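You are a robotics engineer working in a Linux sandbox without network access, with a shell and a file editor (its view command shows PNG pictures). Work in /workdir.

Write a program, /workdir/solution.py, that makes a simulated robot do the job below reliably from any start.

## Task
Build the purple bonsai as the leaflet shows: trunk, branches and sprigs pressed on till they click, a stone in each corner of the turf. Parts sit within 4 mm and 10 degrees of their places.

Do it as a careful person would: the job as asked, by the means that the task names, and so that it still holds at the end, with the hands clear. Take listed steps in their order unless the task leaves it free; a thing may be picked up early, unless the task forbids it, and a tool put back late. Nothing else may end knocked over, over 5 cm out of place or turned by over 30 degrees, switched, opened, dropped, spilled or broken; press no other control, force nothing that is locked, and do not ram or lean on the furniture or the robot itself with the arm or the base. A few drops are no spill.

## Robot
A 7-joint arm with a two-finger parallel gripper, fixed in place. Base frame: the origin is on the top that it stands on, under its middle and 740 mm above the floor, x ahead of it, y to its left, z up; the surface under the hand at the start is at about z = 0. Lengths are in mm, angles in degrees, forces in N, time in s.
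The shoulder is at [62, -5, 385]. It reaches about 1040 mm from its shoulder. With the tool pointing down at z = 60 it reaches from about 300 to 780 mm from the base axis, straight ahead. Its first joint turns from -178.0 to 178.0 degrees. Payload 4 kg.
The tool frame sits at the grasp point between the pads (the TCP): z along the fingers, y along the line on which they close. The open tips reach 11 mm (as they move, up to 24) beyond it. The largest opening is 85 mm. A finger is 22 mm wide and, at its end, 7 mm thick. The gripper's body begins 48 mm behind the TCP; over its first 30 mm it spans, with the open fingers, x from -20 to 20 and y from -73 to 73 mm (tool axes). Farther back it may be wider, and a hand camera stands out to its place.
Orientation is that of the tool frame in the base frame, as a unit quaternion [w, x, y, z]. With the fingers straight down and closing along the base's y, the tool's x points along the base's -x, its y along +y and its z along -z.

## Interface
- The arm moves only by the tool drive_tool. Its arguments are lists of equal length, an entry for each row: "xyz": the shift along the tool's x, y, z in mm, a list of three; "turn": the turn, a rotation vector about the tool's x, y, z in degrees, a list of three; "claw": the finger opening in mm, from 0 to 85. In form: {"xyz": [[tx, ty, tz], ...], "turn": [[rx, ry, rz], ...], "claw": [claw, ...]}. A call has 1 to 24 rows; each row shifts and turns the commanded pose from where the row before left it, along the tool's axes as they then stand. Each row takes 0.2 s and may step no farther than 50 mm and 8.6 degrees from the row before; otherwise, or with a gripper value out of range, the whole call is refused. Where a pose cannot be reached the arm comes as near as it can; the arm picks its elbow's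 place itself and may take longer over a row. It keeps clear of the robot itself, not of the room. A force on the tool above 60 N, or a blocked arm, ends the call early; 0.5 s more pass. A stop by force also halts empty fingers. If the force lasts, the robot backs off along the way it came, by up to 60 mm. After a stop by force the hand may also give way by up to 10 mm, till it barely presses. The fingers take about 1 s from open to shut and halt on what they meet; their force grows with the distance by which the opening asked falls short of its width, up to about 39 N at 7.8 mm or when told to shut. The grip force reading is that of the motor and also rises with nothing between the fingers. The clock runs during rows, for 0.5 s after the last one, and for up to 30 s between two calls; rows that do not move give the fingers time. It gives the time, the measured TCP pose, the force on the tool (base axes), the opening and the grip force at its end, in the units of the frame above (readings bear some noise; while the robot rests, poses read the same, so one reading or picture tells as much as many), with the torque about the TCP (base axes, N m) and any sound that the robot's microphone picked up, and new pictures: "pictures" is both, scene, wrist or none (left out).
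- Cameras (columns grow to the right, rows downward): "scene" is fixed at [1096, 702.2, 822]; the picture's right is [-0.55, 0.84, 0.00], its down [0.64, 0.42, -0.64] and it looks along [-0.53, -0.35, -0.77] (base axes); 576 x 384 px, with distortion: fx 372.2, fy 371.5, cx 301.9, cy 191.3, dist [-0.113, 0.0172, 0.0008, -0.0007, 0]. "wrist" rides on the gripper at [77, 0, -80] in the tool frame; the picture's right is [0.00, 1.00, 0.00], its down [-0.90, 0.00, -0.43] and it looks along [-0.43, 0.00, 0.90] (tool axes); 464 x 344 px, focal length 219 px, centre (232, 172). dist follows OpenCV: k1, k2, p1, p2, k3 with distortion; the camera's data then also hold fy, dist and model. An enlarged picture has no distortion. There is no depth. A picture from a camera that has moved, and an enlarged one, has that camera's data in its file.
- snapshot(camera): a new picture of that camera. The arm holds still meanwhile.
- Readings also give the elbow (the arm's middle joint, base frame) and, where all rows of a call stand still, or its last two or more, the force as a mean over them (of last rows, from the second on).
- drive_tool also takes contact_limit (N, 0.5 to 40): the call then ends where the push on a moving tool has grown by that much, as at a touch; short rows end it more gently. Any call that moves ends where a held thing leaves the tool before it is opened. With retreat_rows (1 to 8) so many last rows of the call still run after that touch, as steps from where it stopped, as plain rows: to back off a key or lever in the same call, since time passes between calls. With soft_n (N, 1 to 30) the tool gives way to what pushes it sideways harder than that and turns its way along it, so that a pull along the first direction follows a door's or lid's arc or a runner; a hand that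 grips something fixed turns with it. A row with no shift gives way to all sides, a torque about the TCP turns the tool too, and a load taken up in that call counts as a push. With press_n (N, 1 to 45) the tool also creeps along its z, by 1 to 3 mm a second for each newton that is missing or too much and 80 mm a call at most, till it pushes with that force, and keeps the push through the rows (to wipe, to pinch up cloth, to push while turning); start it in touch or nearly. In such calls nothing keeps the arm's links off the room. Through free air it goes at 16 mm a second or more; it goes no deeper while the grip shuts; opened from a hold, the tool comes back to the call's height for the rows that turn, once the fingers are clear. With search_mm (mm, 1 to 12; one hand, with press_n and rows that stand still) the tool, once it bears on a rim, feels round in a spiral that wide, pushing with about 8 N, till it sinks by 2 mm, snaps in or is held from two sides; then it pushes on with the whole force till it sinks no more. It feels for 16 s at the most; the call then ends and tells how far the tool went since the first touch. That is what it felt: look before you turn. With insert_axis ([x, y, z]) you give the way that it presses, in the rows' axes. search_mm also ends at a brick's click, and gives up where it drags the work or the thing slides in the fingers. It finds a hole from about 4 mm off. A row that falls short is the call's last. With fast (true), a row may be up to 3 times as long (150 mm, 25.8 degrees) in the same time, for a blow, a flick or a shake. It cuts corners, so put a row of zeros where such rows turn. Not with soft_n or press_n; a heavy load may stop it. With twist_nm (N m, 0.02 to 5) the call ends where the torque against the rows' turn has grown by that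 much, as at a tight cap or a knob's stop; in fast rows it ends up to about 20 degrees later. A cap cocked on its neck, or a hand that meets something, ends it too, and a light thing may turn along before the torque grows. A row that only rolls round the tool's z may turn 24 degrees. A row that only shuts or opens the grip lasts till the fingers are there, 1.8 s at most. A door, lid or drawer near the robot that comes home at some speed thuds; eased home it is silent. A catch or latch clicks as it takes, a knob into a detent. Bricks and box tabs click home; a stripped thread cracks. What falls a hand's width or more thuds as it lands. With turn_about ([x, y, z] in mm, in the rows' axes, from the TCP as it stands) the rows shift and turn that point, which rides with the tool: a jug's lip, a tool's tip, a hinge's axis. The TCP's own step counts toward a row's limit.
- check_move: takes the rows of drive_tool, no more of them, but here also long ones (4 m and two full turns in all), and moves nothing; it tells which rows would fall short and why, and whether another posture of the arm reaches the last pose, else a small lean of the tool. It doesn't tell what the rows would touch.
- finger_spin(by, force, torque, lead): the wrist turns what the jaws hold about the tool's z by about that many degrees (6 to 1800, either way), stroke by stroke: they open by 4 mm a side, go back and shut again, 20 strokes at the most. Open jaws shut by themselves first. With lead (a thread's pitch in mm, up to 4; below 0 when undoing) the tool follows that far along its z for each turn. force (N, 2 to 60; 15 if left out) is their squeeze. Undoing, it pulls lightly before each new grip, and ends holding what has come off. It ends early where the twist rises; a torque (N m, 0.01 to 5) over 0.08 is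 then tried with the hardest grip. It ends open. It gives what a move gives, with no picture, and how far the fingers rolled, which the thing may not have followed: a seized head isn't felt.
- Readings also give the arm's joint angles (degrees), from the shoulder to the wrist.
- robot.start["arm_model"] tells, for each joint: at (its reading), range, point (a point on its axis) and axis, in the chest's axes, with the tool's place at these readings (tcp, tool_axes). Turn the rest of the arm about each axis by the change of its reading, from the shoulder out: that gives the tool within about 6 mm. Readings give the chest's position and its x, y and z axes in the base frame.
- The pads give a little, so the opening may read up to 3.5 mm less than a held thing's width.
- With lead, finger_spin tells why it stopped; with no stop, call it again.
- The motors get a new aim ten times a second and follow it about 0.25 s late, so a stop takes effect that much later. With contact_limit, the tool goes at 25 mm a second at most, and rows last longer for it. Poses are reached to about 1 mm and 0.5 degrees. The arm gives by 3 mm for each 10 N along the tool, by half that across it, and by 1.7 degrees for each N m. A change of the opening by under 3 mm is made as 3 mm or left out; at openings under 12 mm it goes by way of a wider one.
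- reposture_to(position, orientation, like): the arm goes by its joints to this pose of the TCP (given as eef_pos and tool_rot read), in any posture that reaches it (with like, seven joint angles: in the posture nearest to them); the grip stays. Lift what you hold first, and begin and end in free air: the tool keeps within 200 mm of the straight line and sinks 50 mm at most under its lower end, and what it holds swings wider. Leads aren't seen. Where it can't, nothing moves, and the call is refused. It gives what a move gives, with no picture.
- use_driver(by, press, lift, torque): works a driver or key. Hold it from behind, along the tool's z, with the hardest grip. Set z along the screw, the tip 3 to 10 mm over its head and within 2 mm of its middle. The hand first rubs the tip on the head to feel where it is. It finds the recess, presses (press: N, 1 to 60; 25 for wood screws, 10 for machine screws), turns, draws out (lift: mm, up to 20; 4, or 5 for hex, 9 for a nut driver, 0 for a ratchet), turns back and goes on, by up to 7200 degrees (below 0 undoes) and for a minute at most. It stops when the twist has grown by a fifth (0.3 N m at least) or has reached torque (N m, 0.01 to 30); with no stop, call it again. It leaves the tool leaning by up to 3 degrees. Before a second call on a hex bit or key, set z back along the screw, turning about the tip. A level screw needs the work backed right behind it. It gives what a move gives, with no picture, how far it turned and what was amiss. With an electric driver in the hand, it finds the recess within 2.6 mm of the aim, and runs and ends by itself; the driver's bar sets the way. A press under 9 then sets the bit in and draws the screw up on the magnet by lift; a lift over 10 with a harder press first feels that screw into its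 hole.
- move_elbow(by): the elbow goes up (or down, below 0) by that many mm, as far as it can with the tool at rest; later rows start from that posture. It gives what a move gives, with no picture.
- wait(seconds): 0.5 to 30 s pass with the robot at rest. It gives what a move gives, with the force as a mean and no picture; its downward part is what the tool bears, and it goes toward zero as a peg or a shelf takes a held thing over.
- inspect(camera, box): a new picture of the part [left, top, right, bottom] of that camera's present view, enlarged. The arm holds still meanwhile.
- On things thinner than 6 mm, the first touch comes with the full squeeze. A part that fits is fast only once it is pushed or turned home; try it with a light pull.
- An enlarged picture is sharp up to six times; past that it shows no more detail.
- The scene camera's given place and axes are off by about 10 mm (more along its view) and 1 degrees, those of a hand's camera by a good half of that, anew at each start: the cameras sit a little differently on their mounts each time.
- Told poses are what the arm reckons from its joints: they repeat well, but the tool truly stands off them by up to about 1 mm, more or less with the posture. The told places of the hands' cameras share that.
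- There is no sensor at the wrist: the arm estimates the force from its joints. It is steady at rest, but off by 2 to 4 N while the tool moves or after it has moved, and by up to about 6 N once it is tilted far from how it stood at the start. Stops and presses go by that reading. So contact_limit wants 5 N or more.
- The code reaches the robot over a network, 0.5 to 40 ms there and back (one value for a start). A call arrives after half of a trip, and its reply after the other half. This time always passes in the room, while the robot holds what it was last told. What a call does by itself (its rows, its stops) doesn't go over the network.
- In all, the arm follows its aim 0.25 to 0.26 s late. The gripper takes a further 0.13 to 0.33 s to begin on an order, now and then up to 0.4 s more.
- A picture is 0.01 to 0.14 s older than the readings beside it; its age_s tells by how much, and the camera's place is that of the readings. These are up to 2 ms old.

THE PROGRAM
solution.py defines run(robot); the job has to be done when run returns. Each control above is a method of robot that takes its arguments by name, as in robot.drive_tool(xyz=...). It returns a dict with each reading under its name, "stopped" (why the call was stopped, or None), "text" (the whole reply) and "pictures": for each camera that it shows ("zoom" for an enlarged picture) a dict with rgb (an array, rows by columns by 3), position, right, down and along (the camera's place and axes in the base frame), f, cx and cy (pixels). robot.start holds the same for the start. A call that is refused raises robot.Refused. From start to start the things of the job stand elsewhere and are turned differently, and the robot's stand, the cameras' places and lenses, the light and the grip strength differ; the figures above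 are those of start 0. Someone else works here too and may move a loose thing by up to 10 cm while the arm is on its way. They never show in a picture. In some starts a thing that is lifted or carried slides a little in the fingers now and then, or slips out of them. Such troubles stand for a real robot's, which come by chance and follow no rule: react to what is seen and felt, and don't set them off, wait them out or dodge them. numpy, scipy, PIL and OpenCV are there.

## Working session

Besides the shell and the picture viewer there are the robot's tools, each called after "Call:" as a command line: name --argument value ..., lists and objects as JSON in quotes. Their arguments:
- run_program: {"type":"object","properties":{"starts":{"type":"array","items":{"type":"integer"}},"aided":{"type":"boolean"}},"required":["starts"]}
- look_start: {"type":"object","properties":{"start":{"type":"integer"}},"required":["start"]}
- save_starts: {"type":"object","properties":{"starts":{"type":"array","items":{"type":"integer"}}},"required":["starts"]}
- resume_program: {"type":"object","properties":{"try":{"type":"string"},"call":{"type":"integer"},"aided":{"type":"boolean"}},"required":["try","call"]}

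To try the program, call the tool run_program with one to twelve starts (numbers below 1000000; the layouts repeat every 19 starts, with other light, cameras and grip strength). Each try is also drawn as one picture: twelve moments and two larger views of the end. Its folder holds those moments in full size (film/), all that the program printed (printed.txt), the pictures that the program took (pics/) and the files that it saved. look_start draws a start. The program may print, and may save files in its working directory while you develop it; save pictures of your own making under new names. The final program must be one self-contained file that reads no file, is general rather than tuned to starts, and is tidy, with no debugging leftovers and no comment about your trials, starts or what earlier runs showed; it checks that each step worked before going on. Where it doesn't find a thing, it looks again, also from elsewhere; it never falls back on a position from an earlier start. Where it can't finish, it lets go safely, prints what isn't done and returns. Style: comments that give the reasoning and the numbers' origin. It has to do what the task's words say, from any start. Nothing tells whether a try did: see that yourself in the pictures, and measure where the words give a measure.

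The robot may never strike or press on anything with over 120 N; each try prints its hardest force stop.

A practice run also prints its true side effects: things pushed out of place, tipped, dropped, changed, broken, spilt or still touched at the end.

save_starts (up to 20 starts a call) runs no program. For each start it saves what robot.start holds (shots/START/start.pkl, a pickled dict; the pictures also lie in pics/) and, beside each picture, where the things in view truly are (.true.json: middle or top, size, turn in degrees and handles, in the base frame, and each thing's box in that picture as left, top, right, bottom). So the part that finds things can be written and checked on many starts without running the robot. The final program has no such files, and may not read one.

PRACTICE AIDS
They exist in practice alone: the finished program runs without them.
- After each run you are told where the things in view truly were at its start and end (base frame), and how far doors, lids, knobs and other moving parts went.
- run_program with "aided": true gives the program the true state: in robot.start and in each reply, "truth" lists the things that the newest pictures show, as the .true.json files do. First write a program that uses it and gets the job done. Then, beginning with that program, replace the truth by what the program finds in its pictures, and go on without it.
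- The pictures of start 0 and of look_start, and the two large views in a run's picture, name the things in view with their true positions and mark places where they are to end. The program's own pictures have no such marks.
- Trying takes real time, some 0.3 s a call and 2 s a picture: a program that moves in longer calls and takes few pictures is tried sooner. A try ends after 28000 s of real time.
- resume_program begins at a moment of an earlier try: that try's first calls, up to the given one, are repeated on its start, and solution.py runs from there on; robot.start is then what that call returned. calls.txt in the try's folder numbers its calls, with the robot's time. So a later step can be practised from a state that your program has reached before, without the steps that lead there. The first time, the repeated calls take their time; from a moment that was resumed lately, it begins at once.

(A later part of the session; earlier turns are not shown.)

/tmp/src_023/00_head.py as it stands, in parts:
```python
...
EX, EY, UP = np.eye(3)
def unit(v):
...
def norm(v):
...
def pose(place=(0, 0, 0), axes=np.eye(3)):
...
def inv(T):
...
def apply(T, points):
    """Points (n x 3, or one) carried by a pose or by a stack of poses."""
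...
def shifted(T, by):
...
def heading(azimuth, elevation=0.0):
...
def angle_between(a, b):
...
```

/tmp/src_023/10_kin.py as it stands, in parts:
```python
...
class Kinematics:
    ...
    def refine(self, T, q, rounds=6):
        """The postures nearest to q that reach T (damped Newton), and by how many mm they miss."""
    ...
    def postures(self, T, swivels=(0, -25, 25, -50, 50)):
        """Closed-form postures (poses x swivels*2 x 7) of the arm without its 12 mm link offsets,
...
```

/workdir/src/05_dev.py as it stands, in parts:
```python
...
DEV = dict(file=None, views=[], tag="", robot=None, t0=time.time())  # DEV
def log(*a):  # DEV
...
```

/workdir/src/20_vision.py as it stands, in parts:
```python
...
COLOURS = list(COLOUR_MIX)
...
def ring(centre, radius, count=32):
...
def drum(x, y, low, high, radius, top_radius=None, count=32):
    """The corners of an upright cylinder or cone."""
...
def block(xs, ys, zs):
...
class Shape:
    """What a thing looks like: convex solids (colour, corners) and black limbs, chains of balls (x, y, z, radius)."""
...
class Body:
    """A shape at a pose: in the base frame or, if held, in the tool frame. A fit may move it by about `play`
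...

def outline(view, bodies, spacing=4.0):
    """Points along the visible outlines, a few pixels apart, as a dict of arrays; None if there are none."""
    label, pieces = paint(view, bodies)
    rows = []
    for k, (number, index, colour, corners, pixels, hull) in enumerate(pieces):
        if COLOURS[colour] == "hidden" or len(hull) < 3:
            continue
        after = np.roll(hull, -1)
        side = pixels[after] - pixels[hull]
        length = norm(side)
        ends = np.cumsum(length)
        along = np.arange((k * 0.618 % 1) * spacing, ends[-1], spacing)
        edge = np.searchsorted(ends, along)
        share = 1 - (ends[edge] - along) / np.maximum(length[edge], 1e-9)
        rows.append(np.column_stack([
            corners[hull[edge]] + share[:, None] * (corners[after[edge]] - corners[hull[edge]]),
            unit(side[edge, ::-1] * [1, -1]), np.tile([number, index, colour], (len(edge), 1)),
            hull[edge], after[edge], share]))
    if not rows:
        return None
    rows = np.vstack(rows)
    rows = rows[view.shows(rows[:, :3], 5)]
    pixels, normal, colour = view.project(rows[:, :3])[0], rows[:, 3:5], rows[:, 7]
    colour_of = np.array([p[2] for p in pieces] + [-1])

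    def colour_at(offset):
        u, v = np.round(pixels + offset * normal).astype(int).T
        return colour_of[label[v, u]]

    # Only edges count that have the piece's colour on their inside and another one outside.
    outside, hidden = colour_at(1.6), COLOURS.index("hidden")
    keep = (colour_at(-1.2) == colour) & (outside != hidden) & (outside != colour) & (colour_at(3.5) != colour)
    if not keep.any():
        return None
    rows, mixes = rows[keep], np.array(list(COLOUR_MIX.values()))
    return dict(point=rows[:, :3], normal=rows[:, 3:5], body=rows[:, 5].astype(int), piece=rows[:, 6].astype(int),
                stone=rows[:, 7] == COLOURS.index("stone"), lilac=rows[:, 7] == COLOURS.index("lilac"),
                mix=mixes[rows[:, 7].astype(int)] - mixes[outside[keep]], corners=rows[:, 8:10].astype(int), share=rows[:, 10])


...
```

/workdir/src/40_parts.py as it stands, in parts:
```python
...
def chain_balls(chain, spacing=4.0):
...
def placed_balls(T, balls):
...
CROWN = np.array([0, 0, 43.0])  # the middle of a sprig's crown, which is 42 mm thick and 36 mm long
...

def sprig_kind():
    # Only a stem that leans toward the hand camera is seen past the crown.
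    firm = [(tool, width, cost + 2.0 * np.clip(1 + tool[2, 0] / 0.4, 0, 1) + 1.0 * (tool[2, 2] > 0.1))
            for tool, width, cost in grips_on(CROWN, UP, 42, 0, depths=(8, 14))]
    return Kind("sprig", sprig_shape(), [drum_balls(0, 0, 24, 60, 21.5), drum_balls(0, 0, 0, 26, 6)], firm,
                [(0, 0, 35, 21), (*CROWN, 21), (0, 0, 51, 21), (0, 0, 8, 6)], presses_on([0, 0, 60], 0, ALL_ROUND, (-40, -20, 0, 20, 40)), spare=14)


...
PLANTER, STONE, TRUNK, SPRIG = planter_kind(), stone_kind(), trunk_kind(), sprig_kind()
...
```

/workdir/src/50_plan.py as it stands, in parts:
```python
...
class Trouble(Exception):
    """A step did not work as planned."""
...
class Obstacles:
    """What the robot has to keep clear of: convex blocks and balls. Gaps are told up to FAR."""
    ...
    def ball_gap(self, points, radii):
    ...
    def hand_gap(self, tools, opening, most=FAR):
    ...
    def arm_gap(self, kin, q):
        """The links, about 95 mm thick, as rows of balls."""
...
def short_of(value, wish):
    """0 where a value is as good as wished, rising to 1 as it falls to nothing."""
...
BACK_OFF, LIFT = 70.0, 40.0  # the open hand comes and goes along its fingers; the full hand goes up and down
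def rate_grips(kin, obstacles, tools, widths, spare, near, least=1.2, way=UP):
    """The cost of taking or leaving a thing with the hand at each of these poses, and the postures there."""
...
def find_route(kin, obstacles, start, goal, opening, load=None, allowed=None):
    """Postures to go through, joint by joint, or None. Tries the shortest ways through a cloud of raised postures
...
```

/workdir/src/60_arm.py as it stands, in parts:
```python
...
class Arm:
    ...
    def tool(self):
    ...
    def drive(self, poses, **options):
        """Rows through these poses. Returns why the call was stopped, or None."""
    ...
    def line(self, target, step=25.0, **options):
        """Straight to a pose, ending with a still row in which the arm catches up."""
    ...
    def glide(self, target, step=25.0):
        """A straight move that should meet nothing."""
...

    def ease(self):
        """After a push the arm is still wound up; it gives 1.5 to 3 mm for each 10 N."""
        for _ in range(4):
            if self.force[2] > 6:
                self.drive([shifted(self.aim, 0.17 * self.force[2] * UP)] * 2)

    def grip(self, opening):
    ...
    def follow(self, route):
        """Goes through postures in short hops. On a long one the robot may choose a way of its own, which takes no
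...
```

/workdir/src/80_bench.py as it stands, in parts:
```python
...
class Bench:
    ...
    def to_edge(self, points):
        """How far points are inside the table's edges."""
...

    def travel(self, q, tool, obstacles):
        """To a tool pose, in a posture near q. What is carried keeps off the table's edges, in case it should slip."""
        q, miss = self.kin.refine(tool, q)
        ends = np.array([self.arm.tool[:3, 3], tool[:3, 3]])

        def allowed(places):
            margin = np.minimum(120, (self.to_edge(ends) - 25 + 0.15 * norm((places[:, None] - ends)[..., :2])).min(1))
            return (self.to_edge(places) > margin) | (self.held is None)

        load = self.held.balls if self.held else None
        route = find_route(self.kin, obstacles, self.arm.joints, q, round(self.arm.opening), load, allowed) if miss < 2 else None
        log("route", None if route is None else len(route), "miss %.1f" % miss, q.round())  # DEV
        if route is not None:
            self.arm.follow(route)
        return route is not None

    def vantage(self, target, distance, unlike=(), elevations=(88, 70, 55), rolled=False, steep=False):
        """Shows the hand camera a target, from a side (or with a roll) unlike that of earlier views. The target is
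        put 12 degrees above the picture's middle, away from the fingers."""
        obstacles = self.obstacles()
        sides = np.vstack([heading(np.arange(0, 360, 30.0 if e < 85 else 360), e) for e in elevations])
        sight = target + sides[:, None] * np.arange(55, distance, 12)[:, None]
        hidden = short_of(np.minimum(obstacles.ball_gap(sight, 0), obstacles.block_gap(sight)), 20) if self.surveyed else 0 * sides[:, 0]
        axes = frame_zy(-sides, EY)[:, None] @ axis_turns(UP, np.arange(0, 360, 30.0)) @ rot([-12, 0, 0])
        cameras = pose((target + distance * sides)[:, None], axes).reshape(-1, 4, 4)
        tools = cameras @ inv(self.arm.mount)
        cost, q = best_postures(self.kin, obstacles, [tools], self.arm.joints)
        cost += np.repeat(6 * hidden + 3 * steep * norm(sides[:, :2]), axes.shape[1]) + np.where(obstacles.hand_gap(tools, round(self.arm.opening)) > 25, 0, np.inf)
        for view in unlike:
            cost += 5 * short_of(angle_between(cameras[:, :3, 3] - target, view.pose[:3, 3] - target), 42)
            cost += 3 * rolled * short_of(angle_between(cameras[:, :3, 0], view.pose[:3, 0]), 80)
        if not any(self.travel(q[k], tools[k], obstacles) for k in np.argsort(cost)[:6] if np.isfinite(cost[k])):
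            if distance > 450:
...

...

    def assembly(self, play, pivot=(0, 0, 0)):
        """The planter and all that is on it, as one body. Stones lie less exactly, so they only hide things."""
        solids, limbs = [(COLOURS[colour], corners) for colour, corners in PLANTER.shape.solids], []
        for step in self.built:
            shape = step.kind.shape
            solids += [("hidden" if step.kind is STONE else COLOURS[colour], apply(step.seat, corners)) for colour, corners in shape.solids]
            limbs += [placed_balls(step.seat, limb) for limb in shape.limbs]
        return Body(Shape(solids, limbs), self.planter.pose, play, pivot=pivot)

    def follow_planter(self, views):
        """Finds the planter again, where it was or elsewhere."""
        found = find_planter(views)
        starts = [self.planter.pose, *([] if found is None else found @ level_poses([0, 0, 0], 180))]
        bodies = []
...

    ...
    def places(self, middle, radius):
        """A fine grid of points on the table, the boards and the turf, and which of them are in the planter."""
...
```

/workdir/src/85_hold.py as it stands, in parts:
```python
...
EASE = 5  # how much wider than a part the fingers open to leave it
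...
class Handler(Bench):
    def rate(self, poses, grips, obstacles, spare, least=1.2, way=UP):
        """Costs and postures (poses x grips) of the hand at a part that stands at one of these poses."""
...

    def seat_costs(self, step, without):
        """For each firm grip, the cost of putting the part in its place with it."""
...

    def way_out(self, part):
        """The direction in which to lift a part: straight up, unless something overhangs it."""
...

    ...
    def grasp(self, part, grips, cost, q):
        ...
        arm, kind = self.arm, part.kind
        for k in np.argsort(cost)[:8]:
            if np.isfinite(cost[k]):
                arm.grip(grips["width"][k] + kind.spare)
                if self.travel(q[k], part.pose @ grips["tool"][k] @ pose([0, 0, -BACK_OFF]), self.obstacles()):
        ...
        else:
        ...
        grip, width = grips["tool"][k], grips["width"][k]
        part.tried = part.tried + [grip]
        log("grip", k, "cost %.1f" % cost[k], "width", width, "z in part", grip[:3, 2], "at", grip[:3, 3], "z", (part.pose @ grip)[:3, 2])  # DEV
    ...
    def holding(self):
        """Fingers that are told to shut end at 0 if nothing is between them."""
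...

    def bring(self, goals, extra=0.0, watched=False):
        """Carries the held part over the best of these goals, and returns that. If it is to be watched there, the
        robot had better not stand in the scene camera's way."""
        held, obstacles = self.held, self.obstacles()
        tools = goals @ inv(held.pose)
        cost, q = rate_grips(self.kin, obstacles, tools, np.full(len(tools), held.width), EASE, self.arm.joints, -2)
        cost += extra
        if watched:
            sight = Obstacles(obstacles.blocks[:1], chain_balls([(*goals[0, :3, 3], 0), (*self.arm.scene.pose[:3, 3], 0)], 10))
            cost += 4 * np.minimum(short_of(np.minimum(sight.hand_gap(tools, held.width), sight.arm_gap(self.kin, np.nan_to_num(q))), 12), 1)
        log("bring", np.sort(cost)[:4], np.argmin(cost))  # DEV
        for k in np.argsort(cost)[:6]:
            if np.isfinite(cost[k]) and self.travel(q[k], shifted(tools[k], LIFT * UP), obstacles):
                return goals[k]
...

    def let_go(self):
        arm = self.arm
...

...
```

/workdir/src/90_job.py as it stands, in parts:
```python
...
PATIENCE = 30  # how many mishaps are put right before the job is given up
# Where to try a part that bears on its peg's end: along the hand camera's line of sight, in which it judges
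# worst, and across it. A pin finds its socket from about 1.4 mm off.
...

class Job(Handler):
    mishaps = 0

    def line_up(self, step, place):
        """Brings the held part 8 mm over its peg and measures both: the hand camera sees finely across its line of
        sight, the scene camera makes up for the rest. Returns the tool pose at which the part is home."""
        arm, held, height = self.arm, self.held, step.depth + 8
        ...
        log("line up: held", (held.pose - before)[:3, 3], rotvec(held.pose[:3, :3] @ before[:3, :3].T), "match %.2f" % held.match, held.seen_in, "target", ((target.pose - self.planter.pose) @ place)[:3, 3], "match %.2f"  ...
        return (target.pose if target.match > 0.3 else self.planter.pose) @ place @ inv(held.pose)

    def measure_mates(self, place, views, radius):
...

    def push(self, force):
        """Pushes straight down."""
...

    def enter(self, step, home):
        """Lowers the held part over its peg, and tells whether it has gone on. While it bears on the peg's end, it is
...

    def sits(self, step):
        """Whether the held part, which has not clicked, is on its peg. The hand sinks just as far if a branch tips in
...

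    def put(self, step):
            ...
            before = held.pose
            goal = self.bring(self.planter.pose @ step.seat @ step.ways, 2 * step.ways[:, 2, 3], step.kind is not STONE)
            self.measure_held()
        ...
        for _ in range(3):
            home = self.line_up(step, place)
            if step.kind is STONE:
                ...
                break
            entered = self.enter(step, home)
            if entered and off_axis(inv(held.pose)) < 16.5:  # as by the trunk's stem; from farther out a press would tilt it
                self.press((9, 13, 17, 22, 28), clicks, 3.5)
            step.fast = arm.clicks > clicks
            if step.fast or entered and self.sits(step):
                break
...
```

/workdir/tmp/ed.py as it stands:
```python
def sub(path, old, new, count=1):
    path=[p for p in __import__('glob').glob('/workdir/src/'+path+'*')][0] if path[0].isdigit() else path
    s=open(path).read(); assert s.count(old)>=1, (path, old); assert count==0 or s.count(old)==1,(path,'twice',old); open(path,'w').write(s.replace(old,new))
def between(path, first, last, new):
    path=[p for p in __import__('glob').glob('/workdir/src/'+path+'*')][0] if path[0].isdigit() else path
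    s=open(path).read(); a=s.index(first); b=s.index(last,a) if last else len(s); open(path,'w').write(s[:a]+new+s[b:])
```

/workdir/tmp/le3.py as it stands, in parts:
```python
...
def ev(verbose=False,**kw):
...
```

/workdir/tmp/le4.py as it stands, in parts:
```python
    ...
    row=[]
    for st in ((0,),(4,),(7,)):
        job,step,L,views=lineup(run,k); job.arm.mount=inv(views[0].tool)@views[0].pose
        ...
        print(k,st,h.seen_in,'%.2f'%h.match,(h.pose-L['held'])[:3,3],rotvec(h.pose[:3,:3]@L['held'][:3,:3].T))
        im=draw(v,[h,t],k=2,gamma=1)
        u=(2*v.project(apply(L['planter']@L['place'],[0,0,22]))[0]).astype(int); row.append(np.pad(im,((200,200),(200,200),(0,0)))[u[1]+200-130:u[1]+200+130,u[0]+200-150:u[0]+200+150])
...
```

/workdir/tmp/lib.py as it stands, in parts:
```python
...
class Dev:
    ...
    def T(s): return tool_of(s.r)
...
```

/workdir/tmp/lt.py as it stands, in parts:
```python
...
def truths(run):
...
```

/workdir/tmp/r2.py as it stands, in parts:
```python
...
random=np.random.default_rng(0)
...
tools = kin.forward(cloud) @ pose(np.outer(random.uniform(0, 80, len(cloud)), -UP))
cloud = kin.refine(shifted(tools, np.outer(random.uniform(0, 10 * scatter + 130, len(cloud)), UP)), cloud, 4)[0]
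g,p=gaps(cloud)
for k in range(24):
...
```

View /workdir/tmp/a.png

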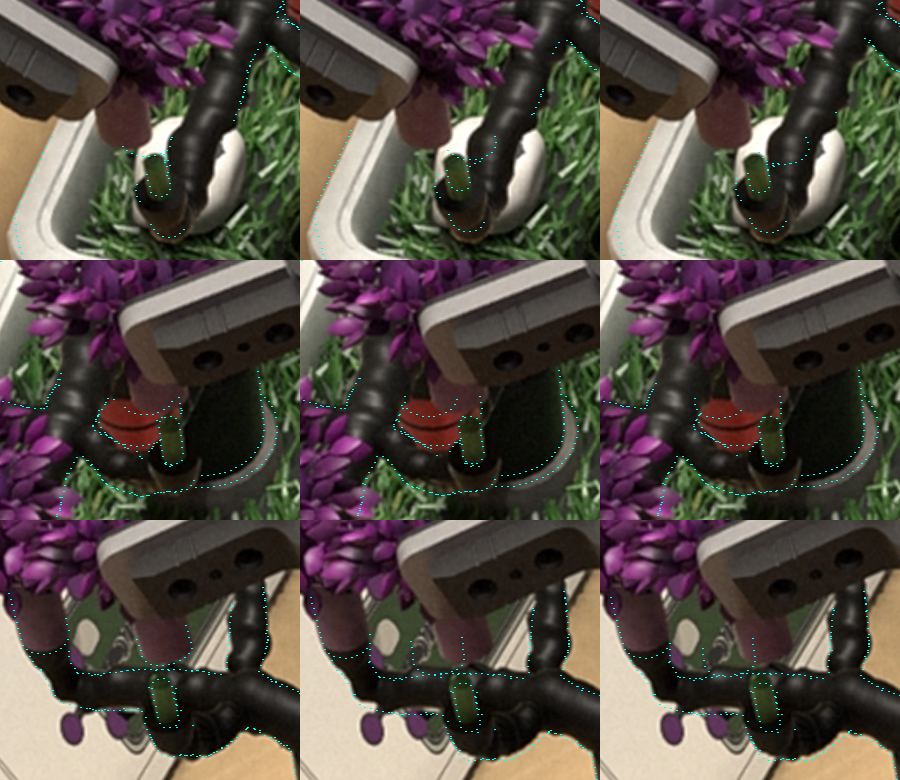

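```bash
cd /workdir && cat > tmp/e1.py <<'EOF'
from ed import *
sub('20','''            hull[edge], after[edge], share]))''','''            hull[edge], after[edge], share, np.full(len(edge), k)]))''')
between('20','    def colour_at(offset):','    if not keep.any():','''    def piece_at(offset):
        u, v = np.round(pixels + offset * normal).astype(int).T
        return label[v, u]

    # Only edges count that have the piece's colour on their inside and another one outside. A stem's hue stands out
    # against anything behind it.
    inside, outside, beyond = (colour_of[piece_at(offset)] for offset in (-1.2, 1.6, 3.5))
    sure = (outside != COLOURS.index("hidden")) | (colour == COLOURS.index("lilac")) & (piece_at(1.6) < rows[:, 11] - OWN)
    keep = (inside == colour) & sure & (outside != colour) & (beyond != colour)
''')
sub('20','def outline(view','OWN = 0\ndef outline(view')
EOF
cd tmp && python e1.py; cd ..; cat > tmp/le5.py <<'EOF'
from le3 import *
ev(useprev=False,slim=.75); ev(True,slim=0.75); ev(True,slim=0.75,starts=(0,-4,4))
EOF
python tmp/le5.py
```

```text
{'useprev': False, 'slim': 0.75} mean [ 0.55 -0.04  0.73] rms [1.71 0.58 1.89] >1.5: 10 >3: 6 37
start0 172 [ 1.9  0.3 -1. ] [87  9 52] [68 57  0] losz -0.20 0.80
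start0 183 [-1.4 -0.2  1.1] [98  9 59] [80 40  8] losz -0.01 0.79
start0 191 [2.1 0.  0.9] [83  6 51] [81 41  0] losz 0.09 0.79
start1 136 [ 1.6  0.2 -1.6] [95  6 49] [66 58  0] losz -0.42 0.74
start1 144 [3.2 0.2 2.2] [90 11 51] [53 23  0] losz 0.04 0.61
start1 196 [ 5.  -0.1 -2.3] [94  6 54] [94 17 41] losz -0.22 0.76
start1 204 [ 4.6 -0.2  1. ] [79  0 54] [61 29  0] losz 0.08 0.69
start2 136 [ 4.2  0.  -0.1] [89  0 50] [47  0  0] losz 0.02 0.51
start2 144 [ 1.5 -0.1 -0.3] [65  0 50] [70  0  0] losz 0.36 0.76
start2 160 [-2.4  0.3  2.5] [87  0 53] [41  0  0] losz -0.02 0.45
start2 182 [-2.7 -0.9  4.6] [57 12 32] [ 9 43  3] losz -0.64 0.37
start2 199 [-2.7 -1.2  3.9] [89 13 45] [ 8 42  1] losz -0.64 0.36
{'slim': 0.75} mean [ 0.47 -0.07  0.64] rms [1.8  0.47 1.82] >1.5: 10 >3: 4 37
start0 172 [ 1.9  0.3 -1. ] [87  9 52] [68 57  0] losz -0.20 0.80
start0 183 [-1.4 -0.2  1.1] [98  9 59] [80 40  8] losz -0.01 0.79
start0 219 [-1.8  0.2  0.2] [103  15  55] [27 31  0] losz -0.21 0.53
start1 136 [ 1.6  0.2 -1.6] [95  6 49] [66 58  0] losz -0.42 0.74
start1 144 [3.2 0.2 2.2] [90 11 51] [53 23  0] losz 0.04 0.61
start1 196 [ 2.8 -0.2 -1.1] [93  9 54] [95 15 42] losz -0.22 0.76
start1 204 [ 2.8 -0.2  1.8] [85  1 57] [62 30  0] losz 0.08 0.69
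start2 136 [ 4.2  0.  -0.1] [89  0 50] [47  0  0] losz 0.02 0.51
start2 144 [ 1.5 -0.1 -0.3] [65  0 50] [70  0  0] losz 0.36 0.76
start2 160 [-2.4  0.3  2.5] [87  0 53] [41  0  0] losz -0.02 0.45
start2 182 [-2.7 -0.9  4.6] [57 12 32] [ 9 43  3] losz -0.64 0.37
start2 199 [-3.6 -2.2  4.7] [92 15 45] [ 4 43  1] losz -0.64 0.32
{'slim': 0.75, 'starts': (0, -4, 4)} mean [ 0.26 -0.09  0.68] rms [1.59 0.57 1.85] >1.5: 10 >3: 3 37
```

```bash
cd /workdir && sed -i 's/for st in ((0,),(4,),(7,))/for st in ((0,),(-4,),(-7,))/; s/im=draw(v,\[h,t\],k=2,gamma=1)/im=show(draw(v,[h,t],k=2,gamma=1))/' tmp/le4.py && python tmp/le4.py
```

```text
196 (0,) [94  6 54] 0.91 [ 0.33  0.01 -1.16] [-0.2  -0.07 -0.15]
196 (-4,) [93  9 54] 0.89 [ 2.39  0.08 -5.65] [-0.24  2.68 -0.14]
196 (-7,) [93  7 53] 0.88 [ 2.38  0.08 -5.79] [-0.34  2.13 -0.24]
204 (0,) [79  0 54] 0.80 [ 0.06  0.03 -0.52] [-0.1   0.96 -0.09]
204 (-4,) [85  1 57] 0.82 [ 1.59  0.1  -5.61] [-0.14  4.98 -0.17]
204 (-7,) [85  3 52] 0.79 [ 2.67  0.16 -8.79] [-0.84  6.79 -0.3 ]
144 (0,) [90 11 51] 0.86 [ 1.06  0.07 -3.68] [0.66 3.41 0.24]
144 (-4,) [92  7 58] 0.89 [ 1.31  0.08 -3.93] [0.68 2.48 0.22]
144 (-7,) [93  5 57] 0.85 [ 2.65  0.16 -7.56] [-0.1   4.38  0.13]
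```

View /workdir/tmp/a.png

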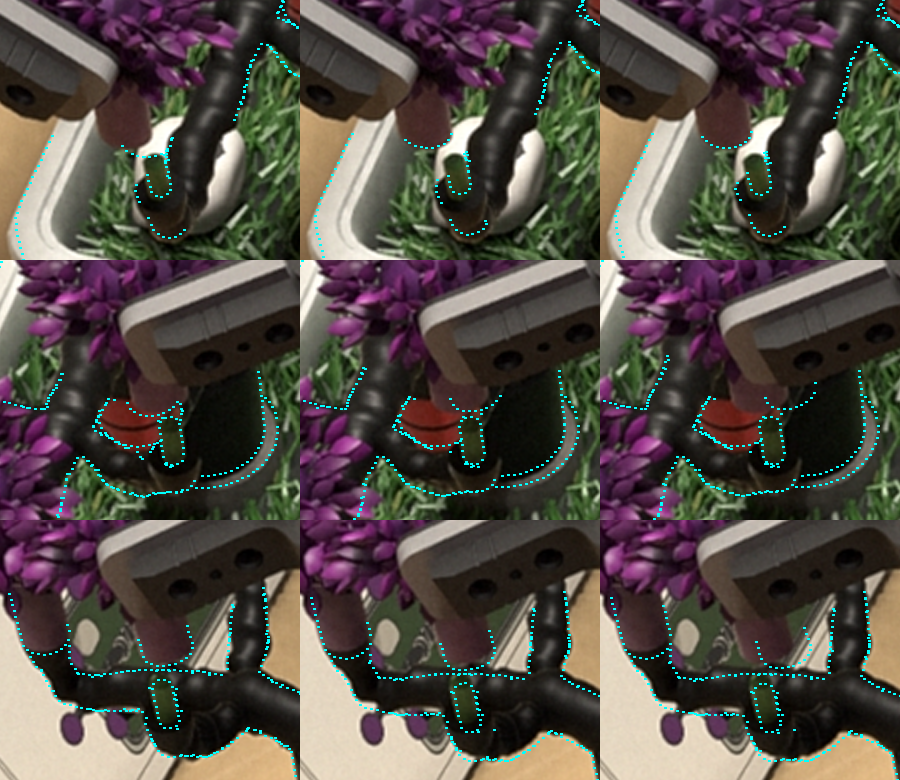

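```bash
cd /workdir && cat > tmp/le5.py <<'EOF'
from le3 import *
import lu,le3,dev
def mk(r):
    def sprig_shape(squeeze=1.0):
        crown=[ring(CROWN+r*np.sin(a)*UP, r*np.cos(a),16) for a in np.radians([-75,-45,-15,15,45,75])]
        return Shape([("lilac", drum(0, 0, 0, 24, 5.9) * [1, squeeze, 1]), ("hidden", np.vstack(crown))])
    lu.sprig_shape=sprig_shape; dev.SPRIG.shape=sprig_shape()
for r in (21,24):
    mk(r); print(r)
    ev(useprev=False); ev(); ev(r==21,starts=(0,-4,4))
EOF
python tmp/le5.py
```

```text
21
{'useprev': False} mean [ 0.5  -0.11  0.7 ] rms [1.83 0.71 1.86] >1.5: 8 >3: 6 37
{} mean [ 0.42 -0.14  0.59] rms [1.88 0.72 1.8 ] >1.5: 10 >3: 5 37
start0 172 [ 1.8  0.2 -0.9] [86  9 51] [68 55  0] losz -0.20 0.79
start0 183 [-1.4 -0.2  1.1] [98  9 59] [80 40  8] losz -0.01 0.79
start0 219 [-1.5  0.3  0.3] [102  17  55] [28 31  0] losz -0.21 0.53
start1 144 [2.8 0.1 1.8] [90  8 53] [54 24  0] losz 0.04 0.62
start1 196 [ 5.4 -0.1 -2.7] [92  9 51] [94 11 41] losz -0.22 0.75
start1 204 [ 3.4 -0.1  0.6] [79  4 54] [61 27  0] losz 0.08 0.68
start1 244 [1.  1.1 0.7] [54 15 53] [0 0 0] losz -0.37 0.00
start2 136 [ 4.2  0.  -0.1] [89  0 50] [47  0  0] losz 0.02 0.51
start2 144 [ 1.4 -0.1 -0.4] [66  0 52] [70  0  0] losz 0.36 0.76
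start2 160 [-2.4  0.3  2.5] [87  0 53] [41  0  0] losz -0.02 0.45
start2 182 [-4.  -2.3  4.1] [70 19 38] [ 2 46  3] losz -0.64 0.40
start2 199 [-3.9 -2.6  4.3] [71 21 39] [ 3 44  1] losz -0.64 0.41
{'starts': (0, -4, 4)} mean [ 0.31 -0.15  0.58] rms [1.86 0.71 1.79] >1.5: 10 >3: 5 37
24
{'useprev': False} mean [ 0.57 -0.2   0.83] rms [1.87 0.85 1.89] >1.5: 9 >3: 6 37
{} mean [ 0.47 -0.21  0.72] rms [1.94 0.89 1.85] >1.5: 11 >3: 6 37
{'starts': (0, -4, 4)} mean [ 0.36 -0.2   0.72] rms [1.78 0.89 1.81] >1.5: 10 >3: 5 37
```

```bash
cd /workdir && cat > tmp/e1.py <<'EOF'
from ed import *
sub('20','''            hull[edge], after[edge], share, np.full(len(edge), k)]))''','''            hull[edge], after[edge], share]))''')
between('20','    def piece_at(offset):','    if not keep.any():','''    def colour_at(offset):
        u, v = np.round(pixels + offset * normal).astype(int).T
        return colour_of[label[v, u]]

    # Only edges count that have the piece's colour on their inside and another one outside.
    outside, hidden = colour_at(1.6), COLOURS.index("hidden")
    keep = (colour_at(-1.2) == colour) & (outside != hidden) & (outside != colour) & (colour_at(3.5) != colour)
''')
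sub('20','OWN = 0\n','')
EOF
cd tmp && python e1.py; cd ..; python - <<'EOF'
import sys; sys.path.insert(0,'tmp')
from lt import *
for r in (0,1,2,5):
    for k,o in truths('030_start%d'%r).items():
        if len(o['touch'])>1: print(r,k,o['name'][:7],' '.join('%s%.1f'%(t[0][0],t[2][2]) for t in o['touch']))
EOF
grep -n -B1 -A9 "touch at" runs/030_start1*/log.txt | sed -n '/sprig/,$p' | head -0; grep -n "press_n" runs/030_start5*/log.txt | sed -n 30,40p | cut -c1-220
```

```text
0 96 short b t9.8 p1.7
0 110 forked  t10.4 p10.4 t11.1 p11.2 t13.4 p13.4 t13.3 p13.3 t9.8 p5.4
0 134 sprig 2 t11.9 p11.9 t12.0 p12.0 t10.5 p9.2 t11.0 p11.0 t10.5 p10.6 t11.6 p11.6 t8.7 p8.1
0 145 sprig 3 t9.8 p9.6 t10.4 p10.2 t12.0 p12.0 t11.5 p11.5 t9.3 p7.0 t10.7 p10.7 t11.6 p11.6
0 153 sprig 3 t11.5 p11.4 t11.2 p11.1 t-0.5
0 172 sprig 1 t9.8 p9.4 t0.9
0 180 sprig 1 t10.6 p9.3 t9.8 p9.5 t13.0 p13.0 t11.1 p11.5 t12.9 p13.3 t12.3 p12.3 t12.8 p12.8
0 191 sprig 2 t12.1 p12.3 t3.2
1 67 trunk t14.5 p5.2
1 96 short b t12.0 p12.2 t13.8 p13.7 t2.5
1 126 forked  t12.5 p12.4 t11.3 p11.3 t13.8 p13.8 t13.0 p13.0 t10.9 p3.8
1 136 sprig 1 t9.1 p2.1
1 144 sprig 2 t11.5 p11.3 t1.1
1 152 sprig 3 t11.4 p8.5 t11.5 p11.4 t13.2 p13.0 t11.1 p11.4 t11.2 p10.9 t13.8 p13.7 t13.1 p12.9
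1 155 sprig 3 t11.4 p11.5 t13.6 p13.5 t10.8 p10.8 t13.2 p13.1 t11.3 p9.1 t13.6 p13.5 t13.1 p13.0
1 158 sprig 3 t11.0 p10.9 t10.8 p10.6 t9.5 p5.3
1 169 sprig 3 t5.0 p3.1
1 191 sprig 1 t10.4 p10.3 t10.6 p10.4 t10.8 p10.6 t10.6 p10.4 t10.6 p10.3 t8.9 p8.7 t-1.3
1 196 sprig 1 t10.7 p10.3 t9.6 p8.3 t10.0 p9.7 t10.1 p9.8 t10.1 p9.8 t8.5 p3.3
1 204 sprig 2 t13.1 p13.0 t10.7 p10.5 t13.1 p12.9 t13.0 p12.9 t12.9 p12.8 t0.9
1 212 sprig 3 t10.3 p3.1
1 244 sprig 3 t3.9 p3.4
2 83 long br t10.3 p4.6
2 126 sprig 1 t9.1 p4.8
2 136 sprig 2 t12.4 p12.3 t10.7 p9.8 t12.0 p11.9 t12.0 p11.8 t11.9 p11.9 t1.5
2 144 sprig 3 t10.1 p10.3 t9.5 p1.9
2 160 sprig 1 t13.8 p13.6 t15.4 p15.1 t4.8 p4.3
2 168 sprig 2 t10.0 p5.2
2 182 sprig 3 t16.5 p16.4 t16.3 p16.1 t16.5 p16.4 t16.4 p16.3 t16.4 p16.3 t4.3 p4.2
2 187 sprig 3 t16.6 p16.5 t16.5 p16.4 t16.4 p16.3 t16.1 p16.0 t16.3 p16.2 t16.2 p16.1 t16.5 p16.5
2 190 sprig 3 t16.3 p16.3 t16.6 p16.5 t16.3 p16.2 t16.4 p16.3 t16.5 p16.4 t16.3 p11.1 t16.0 p8.8
2 199 sprig 3 t16.3 p16.1 t16.2 p16.1 t16.1 p16.0 t16.3 p16.2 t16.4 p16.3 t16.3 p6.8 t10.1 p4.6
2 204 sprig 3 t16.2 p16.1 t16.2 p16.1 t16.3 p16.2 t16.2 p16.1 t16.1 p16.0 t4.5 p4.4
2 209 sprig 3 t16.0 p15.9 t16.1 p16.0 t16.0 p15.9 t16.2 p16.1 t16.1 p16.0 t4.2 p4.0
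2 220 sprig 3 t15.7 p15.6 t15.9 p15.8 t15.9 p15.8 t15.8 p15.7 t16.0 p15.8 t15.4 p11.1 t16.0 p15.8
2 223 sprig 3 t16.4 p16.3 t16.2 p16.0 t16.5 p16.4 t16.3 p16.0 t16.1 p16.0 t4.5 p4.3
2 228 sprig 3 t15.9 p15.8 t16.1 p16.0 t16.1 p16.0 t15.9 p15.8 t15.9 p15.8 t15.9 p15.7 t16.1 p16.0
2 237 sprig 3 t16.0 p15.9 t15.8 p15.7 t15.6 p15.5 t15.6 p15.4 t15.8 p15.7 t15.0 p14.8 t16.0 p15.8
2 240 sprig 3 t15.7 p15.6 t15.6 p15.5 t15.6 p15.5 t15.7 p15.6 t15.9 p15.8 t15.8 p15.6 t15.9 p15.8
2 243 sprig 3 t15.9 p15.8 t15.8 p15.7 t15.9 p15.8 t15.9 p15.7 t15.9 p15.8 t15.9 p15.8 t15.9 p15.8
5 82 long br t10.8 p2.1
5 120 sprig 1 t9.5 p3.2
5 136 sprig 3 t10.0 p5.5
5 154 sprig 1 t9.2 p1.0
5 162 sprig 2 t10.4 p3.4
```

```bash
cd /workdir && cat > tmp/fun.py <<'EOF'
import sys; sys.path.insert(0,'tmp')
from lt import *
import cv2
runs=sorted(x.split('/')[-1] for x in glob.glob('runs/0[23]*_start*') if int(x[5:8])>=27)
im=np.full((520,1000,3),255,np.uint8)
for j in (0,1):
    for r in range(0,10): cv2.line(im,(j*500+20+r*50,0),(j*500+20+r*50,520),(220,220,220)); cv2.putText(im,str(r),(j*500+20+r*50,515),0,.4,(0,0,0))
    for h in range(0,18,2): cv2.line(im,(0,480-h*28),(1000,480-h*28),(220,220,220)); cv2.putText(im,str(h),(j*500,480-h*28),0,.4,(0,0,0))
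for run in runs:
    try: T=truths(run)
    except Exception as e: continue
    for k,o in T.items():
        if o['home'] is None or not o['touch']: continue
        j=0 if 'sprig' in o['name'] else 1
        last=o['touch'][-1][1]; prev=None
        for kind,pos,d in o['touch']:
            r=np.linalg.norm((pos-o['home'])[:2]); h=pos[2]-o['home'][2]
            p=(int(j*500+20+r*50),int(480-h*28))
            if kind[0]=='t': cv2.circle(im,p,3,(255,0,0) if 'trunk'!=o['name'] else (0,150,0),-1); prev=p
            else: cv2.line(im,prev,p,(0,0,255))
cv2.imwrite('tmp/a.png',im); print(runs)
EOF
python tmp/fun.py
```

```text
['027_start0', '028_start0', '029_start0', '030_start0', '030_start1', '030_start2', '030_start5']
```

View /workdir/tmp/a.png

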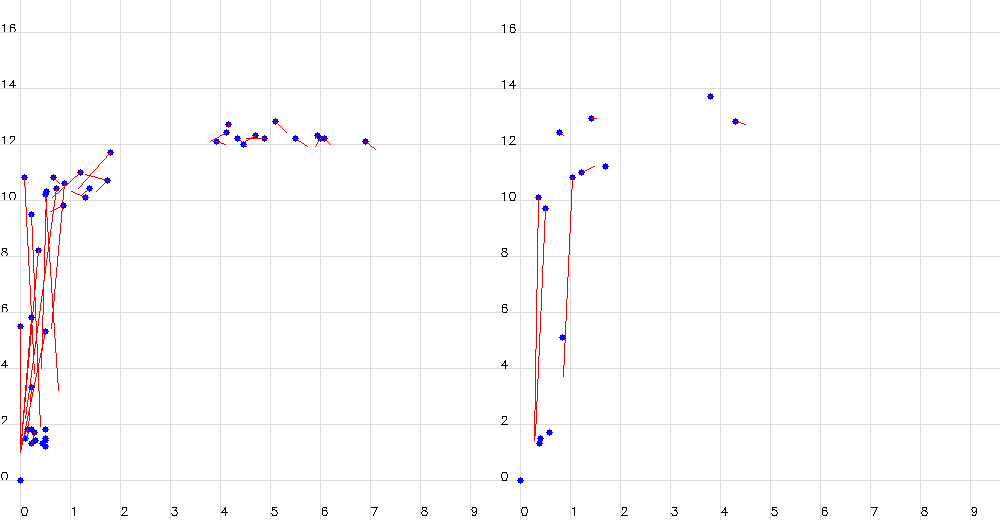

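```bash
cd /workdir && cat > tmp/e1.py <<'EOF'
from ed import *
# slim crowns and no pins under placed sprigs
between('40','def sprig_shape(squeeze=1.0):','def sprig_kind():','''def sprig_shape(squeeze=1.0, bush=1.0):
    """The smooth stem is what can be measured; the ragged crown only hides it. A grip flattens the stem too (along y)."""
    crown = [ring(CROWN + bush * z * UP, bush * radius, 16) for z, radius in ((-22, 12), (-15, 22), (0, 26), (15, 21), (22, 9))]
    return Shape([("lilac", drum(0, 0, 0, 24, 5.9) * [1, squeeze, 1]), ("hidden", np.vstack(crown))])


''')
between('80','    def assembly(self','    def follow_planter','''    def assembly(self, play, pivot=(0, 0, 0)):
        """The planter and all that is on it, as one body. Stones lie less exactly, so they only hide things. A pin
        can still be made out through the outer leaves of a crown."""
        solids, limbs = [(COLOURS[colour], corners) for colour, corners in PLANTER.shape.solids], []
        for step in self.built:
            shape = sprig_shape(bush=0.75) if step.kind is SPRIG else step.kind.shape
            if step.kind is SPRIG:  # it covers its pin
                solids = [solid for solid in solids if solid[0] != "green" or norm(solid[1].mean(0) - step.seat[:3, 3]) > 15]
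            solids += [("hidden" if step.kind is STONE else COLOURS[colour], apply(step.seat, corners)) for colour, corners in shape.solids]
            limbs += [placed_balls(step.seat, limb) for limb in shape.limbs]
        return Body(Shape(solids, limbs), self.planter.pose, play, pivot=pivot)

''')
# routes
sub('50','''        cloud = kin.refine(shifted(tools, np.outer(random.uniform(0, 10 * scatter + 130, len(cloud)), UP)), cloud, 4)[0]
''','''        raised = kin.refine(shifted(tools, np.outer(random.uniform(0, 10 * scatter + 130, len(cloud)), UP)), cloud, 4)[0]
        cloud[:, 1] -= np.sign(cloud[:, 1]) * random.uniform(0, scatter + 15, len(cloud))  # with a straight wrist, only the shoulder lifts the hand calmly
        cloud = np.vstack([raised, cloud[::2]])
''')
between('80','    def travel(self','    def vantage(','''    def travel(self, postures, tools, costs, obstacles):
        """To the cheapest of these tool poses that there is a way to, in about its posture. Returns its number, or
        None. What is carried keeps off the table's edges if it can, in case it should slip."""
        load = self.held.balls if self.held else None
        for wary in (True, False) if self.held else (False,):
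            for k in np.argsort(costs)[:min(np.isfinite(costs).sum(), 6)]:
                q, miss = self.kin.refine(tools[k], postures[k])
                ends = np.array([self.arm.tool[:3, 3], tools[k, :3, 3]])

                def allowed(places):
                    return self.to_edge(places) > np.minimum(120, (self.to_edge(ends) - 25 + 0.15 * norm((places[:, None] - ends)[..., :2])).min(1))

                route = miss < 2 and find_route(self.kin, obstacles, self.arm.joints, q, round(self.arm.opening), load, allowed if wary else None)
                log("route", route and len(route), "miss %.1f" % miss, q.round(), wary)  # DEV
                if route:
                    self.arm.follow(route)
                    return k

''')
sub('80','''        if not any(self.travel(q[k], tools[k], obstacles) for k in np.argsort(cost)[:6] if np.isfinite(cost[k])):''','''        if self.travel(q, tools, cost, obstacles) is None:''')
between('85','''        for k in np.argsort(cost)[:8]:
            if np.isfinite(cost[k]):
                arm.grip(''','''        part.tried = part.tried + [grip]''','''        arm.grip(grips["width"][np.argmin(cost)] + kind.spare)
        k = self.travel(q, part.pose @ grips["tool"] @ pose([0, 0, -BACK_OFF]), cost, self.obstacles())
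        if k is None:
            raise Trouble(f"the {kind.name} is out of reach")
        grip, width = grips["tool"][k], grips["width"][k]
        arm.grip(width + kind.spare)
''')
between('85','    def bring(self','    def let_go(self','''    def bring(self, goals, extra=0.0, watched=False):
        """Carries the held part over the best of these goals, and returns that."""
        held, obstacles = self.held, self.obstacles()
        tools = goals @ inv(held.pose)
        cost, q = rate_grips(self.kin, obstacles, tools, np.full(len(tools), held.width), EASE, self.arm.joints, -2)
        cost += extra + (self.blindness(tools, q, goals[0], obstacles) if watched else 0)
        log("bring", np.sort(cost)[:4], np.argmin(cost), watched and self.blindness(tools, q, goals[0], obstacles)[np.argmin(cost)])  # DEV
        k = self.travel(q, shifted(tools, LIFT * UP), cost, obstacles)
        if k is None:
            raise Trouble(f"no way to carry the {held.kind.name} there")
        return goals[k]

''')
between('85','    def seat_costs(self','    def way_out(','''    def blindness(self, tools, q, seat, obstacles):
        """What it costs that the cameras cannot watch a sprig go on: the tree may hide the pin from the hand camera,
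        the robot may hide it from the scene camera, or both may look the same way."""
        pin, scene = apply(seat, 6 * UP), self.arm.scene.pose[:3, 3]
        sights = unit(apply(shifted(tools, 20 * UP), self.arm.mount[:3, 3]) - pin)
        hidden = short_of(obstacles.ball_gap(pin + sights[:, None] * np.arange(20, 110, 8)[:, None], 0), 6)
        beam = Obstacles(obstacles.blocks[:1], chain_balls([(*pin, 0), (*scene, 0)], 10))
        blocked = short_of(np.minimum(beam.hand_gap(tools, 42), beam.arm_gap(self.kin, q)), 12)
        return 3 * np.minimum(hidden, 1) + 2 * np.minimum(blocked + short_of(angle_between(sights, scene - pin), 70), 1)

    def seat_costs(self, step, without):
        """For each firm grip, the cost of putting the part in its place with it."""
        grips, stone, obstacles = step.kind.grips, step.kind is STONE, self.obstacles(without)
        seat = self.planter.pose @ step.seat @ (step.ways[-1] if stone else np.eye(4))
        (cost,), (q,) = self.rate(seat, grips, obstacles, EASE)
        if step.kind is SPRIG:  # grips that differ only by a turn about the stem serve alike
            cost += 0.5 * self.blindness(seat @ grips["tool"], q, seat, obstacles)
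            family = np.unique(grips["tool"][:, 2].round(2) + 0.0, axis=0, return_inverse=True)[1].ravel()
            cost = np.array([cost[family == k].min() for k in range(family.max() + 1)])[family]
        return cost + grips["cost"]

''')
sub('60','''    def ease(self):
        """After a push the arm is still wound up; it gives 1.5 to 3 mm for each 10 N."""
        for _ in range(4):
            if self.force[2] > 6:
                self.drive([shifted(self.aim, 0.17 * self.force[2] * UP)] * 2)
''','''    def push(self, force, aside=0.0):
        """Pushes straight down."""
        self.drive([shifted(self.aim, aside)] * 4, press_n=force, insert_axis=(-self.aim[2, :3]).tolist())

    def press(self, forces, clicks, floor):
        """Presses harder and harder till a new click is heard, or till the tool is so low that the fingers must be
        sliding, and takes the load off again. The arm gives 1.5 to 3 mm for each 10 N, and not straight: a third of
        a push goes sideways and would cock the part, so it makes way for that."""
        before, given = self.force, np.zeros(3)
        for force in forces:
            if self.clicks == clicks and self.tool[2, 3] > floor:
                aside = 0.13 * (self.force - before) * [1, 1, 0]
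                self.push(force, aside)
                given += aside
                log("pressed", force, "%.1f" % (self.tool[2, 3] - floor), given)  # DEV
        for share in (0.6, 0.4, 0, 0):
            if self.force[2] > 6:
                self.drive([shifted(self.aim, 0.17 * self.force[2] * UP - share * given)] * 2)
''')
between('90','# Where to try a part that','class Job(','''

class Guess:
    """The odds of where a held part's home truly is, from where the cameras put it. The hand camera errs by some 3 mm
    along its line of sight. Touches narrow it down: a peg slides in from 1 mm off, and from 2.5 mm off it still gets
    2.2 mm deep into the socket's mouth."""

    AXIS = np.arange(-7.2, 7.3, 0.4)
    HOMES = block(AXIS, AXIS, AXIS).reshape(3 * AXIS.shape + (3,))

    def __init__(self, depth, sight, across):
        self.flat = depth + 0.8  # the height over home at which the part's flat end is felt to bear on the peg
        spread = 9 * np.outer(sight, sight) + np.diag([across, across, 1.2]) ** 2
        self.odds = (1 + np.sum(self.HOMES @ np.linalg.inv(spread) * self.HOMES, -1) / 6) ** -4.5

    def best(self):
        odds = ndimage.gaussian_filter(self.odds, (1.5, 1.5, 0))
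        x, y = np.unravel_index(odds.sum(2).argmax(), odds.shape[:2])
        return np.average(self.HOMES[x, y], 0, odds[x, y])

    def stuck_at(self, place):
        off = norm(self.HOMES[..., :2] - place[:2])
        height = self.HOMES[..., 2] + self.flat - 2.2 * np.exp(-(off / 2.6) ** 8)
        self.odds *= (np.exp(-0.5 * ((place[2] - height) / 0.5) ** 2) + 0.03) * (1 - 0.85 * np.exp(-off ** 4))


''')
sub('90','''Returns the tool pose at which the part is home."""''','''Returns the tool pose at which the part is home,
        and a guess at its error."""''')
sub('90','''        return (target.pose if target.match > 0.3 else self.planter.pose) @ place @ inv(held.pose)
''','''        sight = unit(arm.tool[:3, :3] @ (held.pose - arm.mount)[:3, 3])
        clear = step.kind is SPRIG and target.match > 0.3 and min(held.seen_in[0], target.seen_in[0]) > 18
        return (target.pose if target.match > 0.3 else self.planter.pose) @ place @ inv(held.pose), Guess(step.depth, sight, 0.6 if clear else 1.5)
''')
between('90','    def push(self, force):','    def sits(self','''    def enter(self, step, home, guess):
        """Lowers the held part over its peg, and tells whether it has gone on. While it bears on the peg's end, it is
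        lifted and tried a little aside: feeling round would drag the planter or tip the part in the fingers."""
        arm = self.arm
        heights = np.r_[step.depth + np.arange(2, -4, -1), np.arange(step.depth - 5, -6, -2)]
        for _ in range(10):
            at = shifted(home, guess.best())
            arm.aim = arm.tool
            arm.glide(shifted(at, (step.depth + 3.5) * UP), 3)
            arm.drive([shifted(at, height * UP) for height in heights], contact_limit=6)
            touch = arm.tool
            log("touch at", (arm.tool - home)[:3, 3], "aimed", guess.best())  # DEV
            for force in (7, 11):  # it may only have met the socket's chamfer; while it sinks, it is on its way
                if (arm.tool - at)[2, 3] > step.depth / 3 and arm.opening > 2.5 and (force == 7 or (touch - arm.tool)[2, 3] > 1.2):
                    arm.push(force)
                    log("pushed to", (arm.tool - home)[:3, 3])  # DEV
            if not self.holding():
                raise Trouble(f"the {step.kind.name} has slipped out of the fingers")
            if (arm.tool - at)[2, 3] < 0.55 * step.depth:
                return (arm.tool - at)[2, 3] > -4  # what sinks past its place has missed
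            guess.stuck_at((touch - home)[:3, 3])
            arm.drive([shifted(arm.aim, ((touch - arm.tool)[2, 3] + 5.5) * UP)] * 2)
        return False

''')
sub('90','2 * step.ways[:, 2, 3], step.kind is not STONE)','2 * step.ways[:, 2, 3], step.kind is SPRIG)')
sub('90','home = self.line_up(step, place)','home, guess = self.line_up(step, place)')
sub('90','entered = self.enter(step, home)','entered = self.enter(step, home, guess)')
sub('90','self.press((9, 13, 17, 22, 28), clicks, 3.5)','arm.press((9, 13, 17, 22, 28), clicks, min(arm.tool[2, 3] - 3.5, home[2, 3] + guess.best()[2] - 2.5))')
between('90','''        for k in np.argsort(cost)[:6]:
            if np.isfinite(cost[k]) and self.travel(q[k], tools[k] @ pose([0, 0, -BACK_OFF])''','''        step.fast = arm.clicks > clicks
        arm.grip(opening)''','''        k = self.travel(q, tools @ pose([0, 0, -BACK_OFF]), cost, obstacles)
        if k is None:
            raise Trouble(f"the {step.name} cannot be reached from above")
        arm.glide(tools[k] @ pose([0, 0, -15]), 12)
        arm.line(tools[k], 3, contact_limit=10)
        if width:  # shut any sooner, the fingers would close over a limb and tilt it
            arm.grip(width + 3)
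            arm.push(8)
            arm.grip(0)
        arm.press((8, 14, 20, 27, 35, 45), clicks, arm.tool[2, 3] - 12)
''')
EOF
cd tmp && python e1.py; cd ..; grep -n "travel(\|\.ease(\|self.push(\|self.press(" src/*.py exp/*.py | cut -c1-150; cat > tmp/g1.py <<'EOF'
from dev import *
rng=np.random.default_rng(1); N=[]
t=time.time()
for trial in range(300):
    sight=heading(rng.uniform(0,360),rng.choice([-40,-25,-12,0,21])); ac=rng.choice([0.6,0.6,1.5])
    true=sight*rng.normal(0,3)+rng.normal(0,1,3)*[ac,ac,1.0]
    if norm(true[:2])>7: continue
    g=Guess(11.5,sight,ac); cap=rng.uniform(0.7,1.2); mouth=rng.uniform(2.2,2.8); deep=rng.uniform(1.8,2.8)
    for n in range(1,21):
        b=g.best(); p=b[:2]+rng.normal(0,0.3,2); r=norm(p+rng.normal(0,.2,2)-true[:2])
        if r<cap: break
        if r>8: n=30; break
        g.stuck_at(np.r_[p,true[2]+12.3-deep*(r<mouth)+rng.normal(0,.25)+(rng.random()<.05)*rng.normal(0,2)])
    N.append(n)
print(np.bincount(N),np.mean(N),time.time()-t)
EOF
python tmp/g1.py; python tmp/r2.py trouble0 "[20,58,0,75,-11,75,-15]" | sed -n 3,6p | cut -c1-300;  python tmp/r2.py trouble4 "[64,75,0,84,141,-83,0]" | sed -n 3,6p | cut -c1-300
```

```text
src/60_arm.py:82:                self.push(force, aside)
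src/80_bench.py:46:    def travel(self, postures, tools, costs, obstacles):
src/80_bench.py:79:        if self.travel(q, tools, cost, obstacles) is None:
src/85_hold.py:205:        k = self.travel(q, part.pose @ grips["tool"] @ pose([0, 0, -BACK_OFF]), cost, self.obstacles())
src/85_hold.py:283:        k = self.travel(q, shifted(tools, LIFT * UP), cost, obstacles)
src/90_job.py:144:        k = self.travel(q, tools @ pose([0, 0, -BACK_OFF]), cost, obstacles)
[ 0 48 55 53 41 26 24  7  6  7  4  2  0  0  1  1  0  2  0  0  1  0  0  0  0  0  0  0  0  0 16] 5.238095238095238 3.1216037273406982
       [458.52, 206.92, 124.14]]))
[array([  -0.82,   42.42,   -3.41,  117.34, -113.86,   19.02,  -19.39]), array([ 20.,  58.,   0.,  75., -11.,  75., -15.])] 0.08126568794250488
[589.  61. 171.] [ 25. -99.  40. 270.] 29.0 [18. 18. 18. 18. 19. 20.] -99.2
[589.  27. 203.] [ 23. -79.  40. 236.] 27.0 [18. 19. 21. 23. 25. 25.] -79.1
       [ 21.53, 363.09,  79.47]]))
[array([  74.75,   47.64,   -2.84,  118.58, -110.45,  -49.63,   14.34]), array([ 64.,  75.,   0.,  84., 141., -83.,   0.])] 0.3592700958251953
[327. 225. 208.] [ 25.  40.  37. 269.] 23.0 [14.2 21.2 24.  22.  21.  22. ] 14.2
[315. 206. 246.] [ 25.  40.  40. 289.] 23.0 [14.2 23.4 22.  21.  22.  23. ] 14.2
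```

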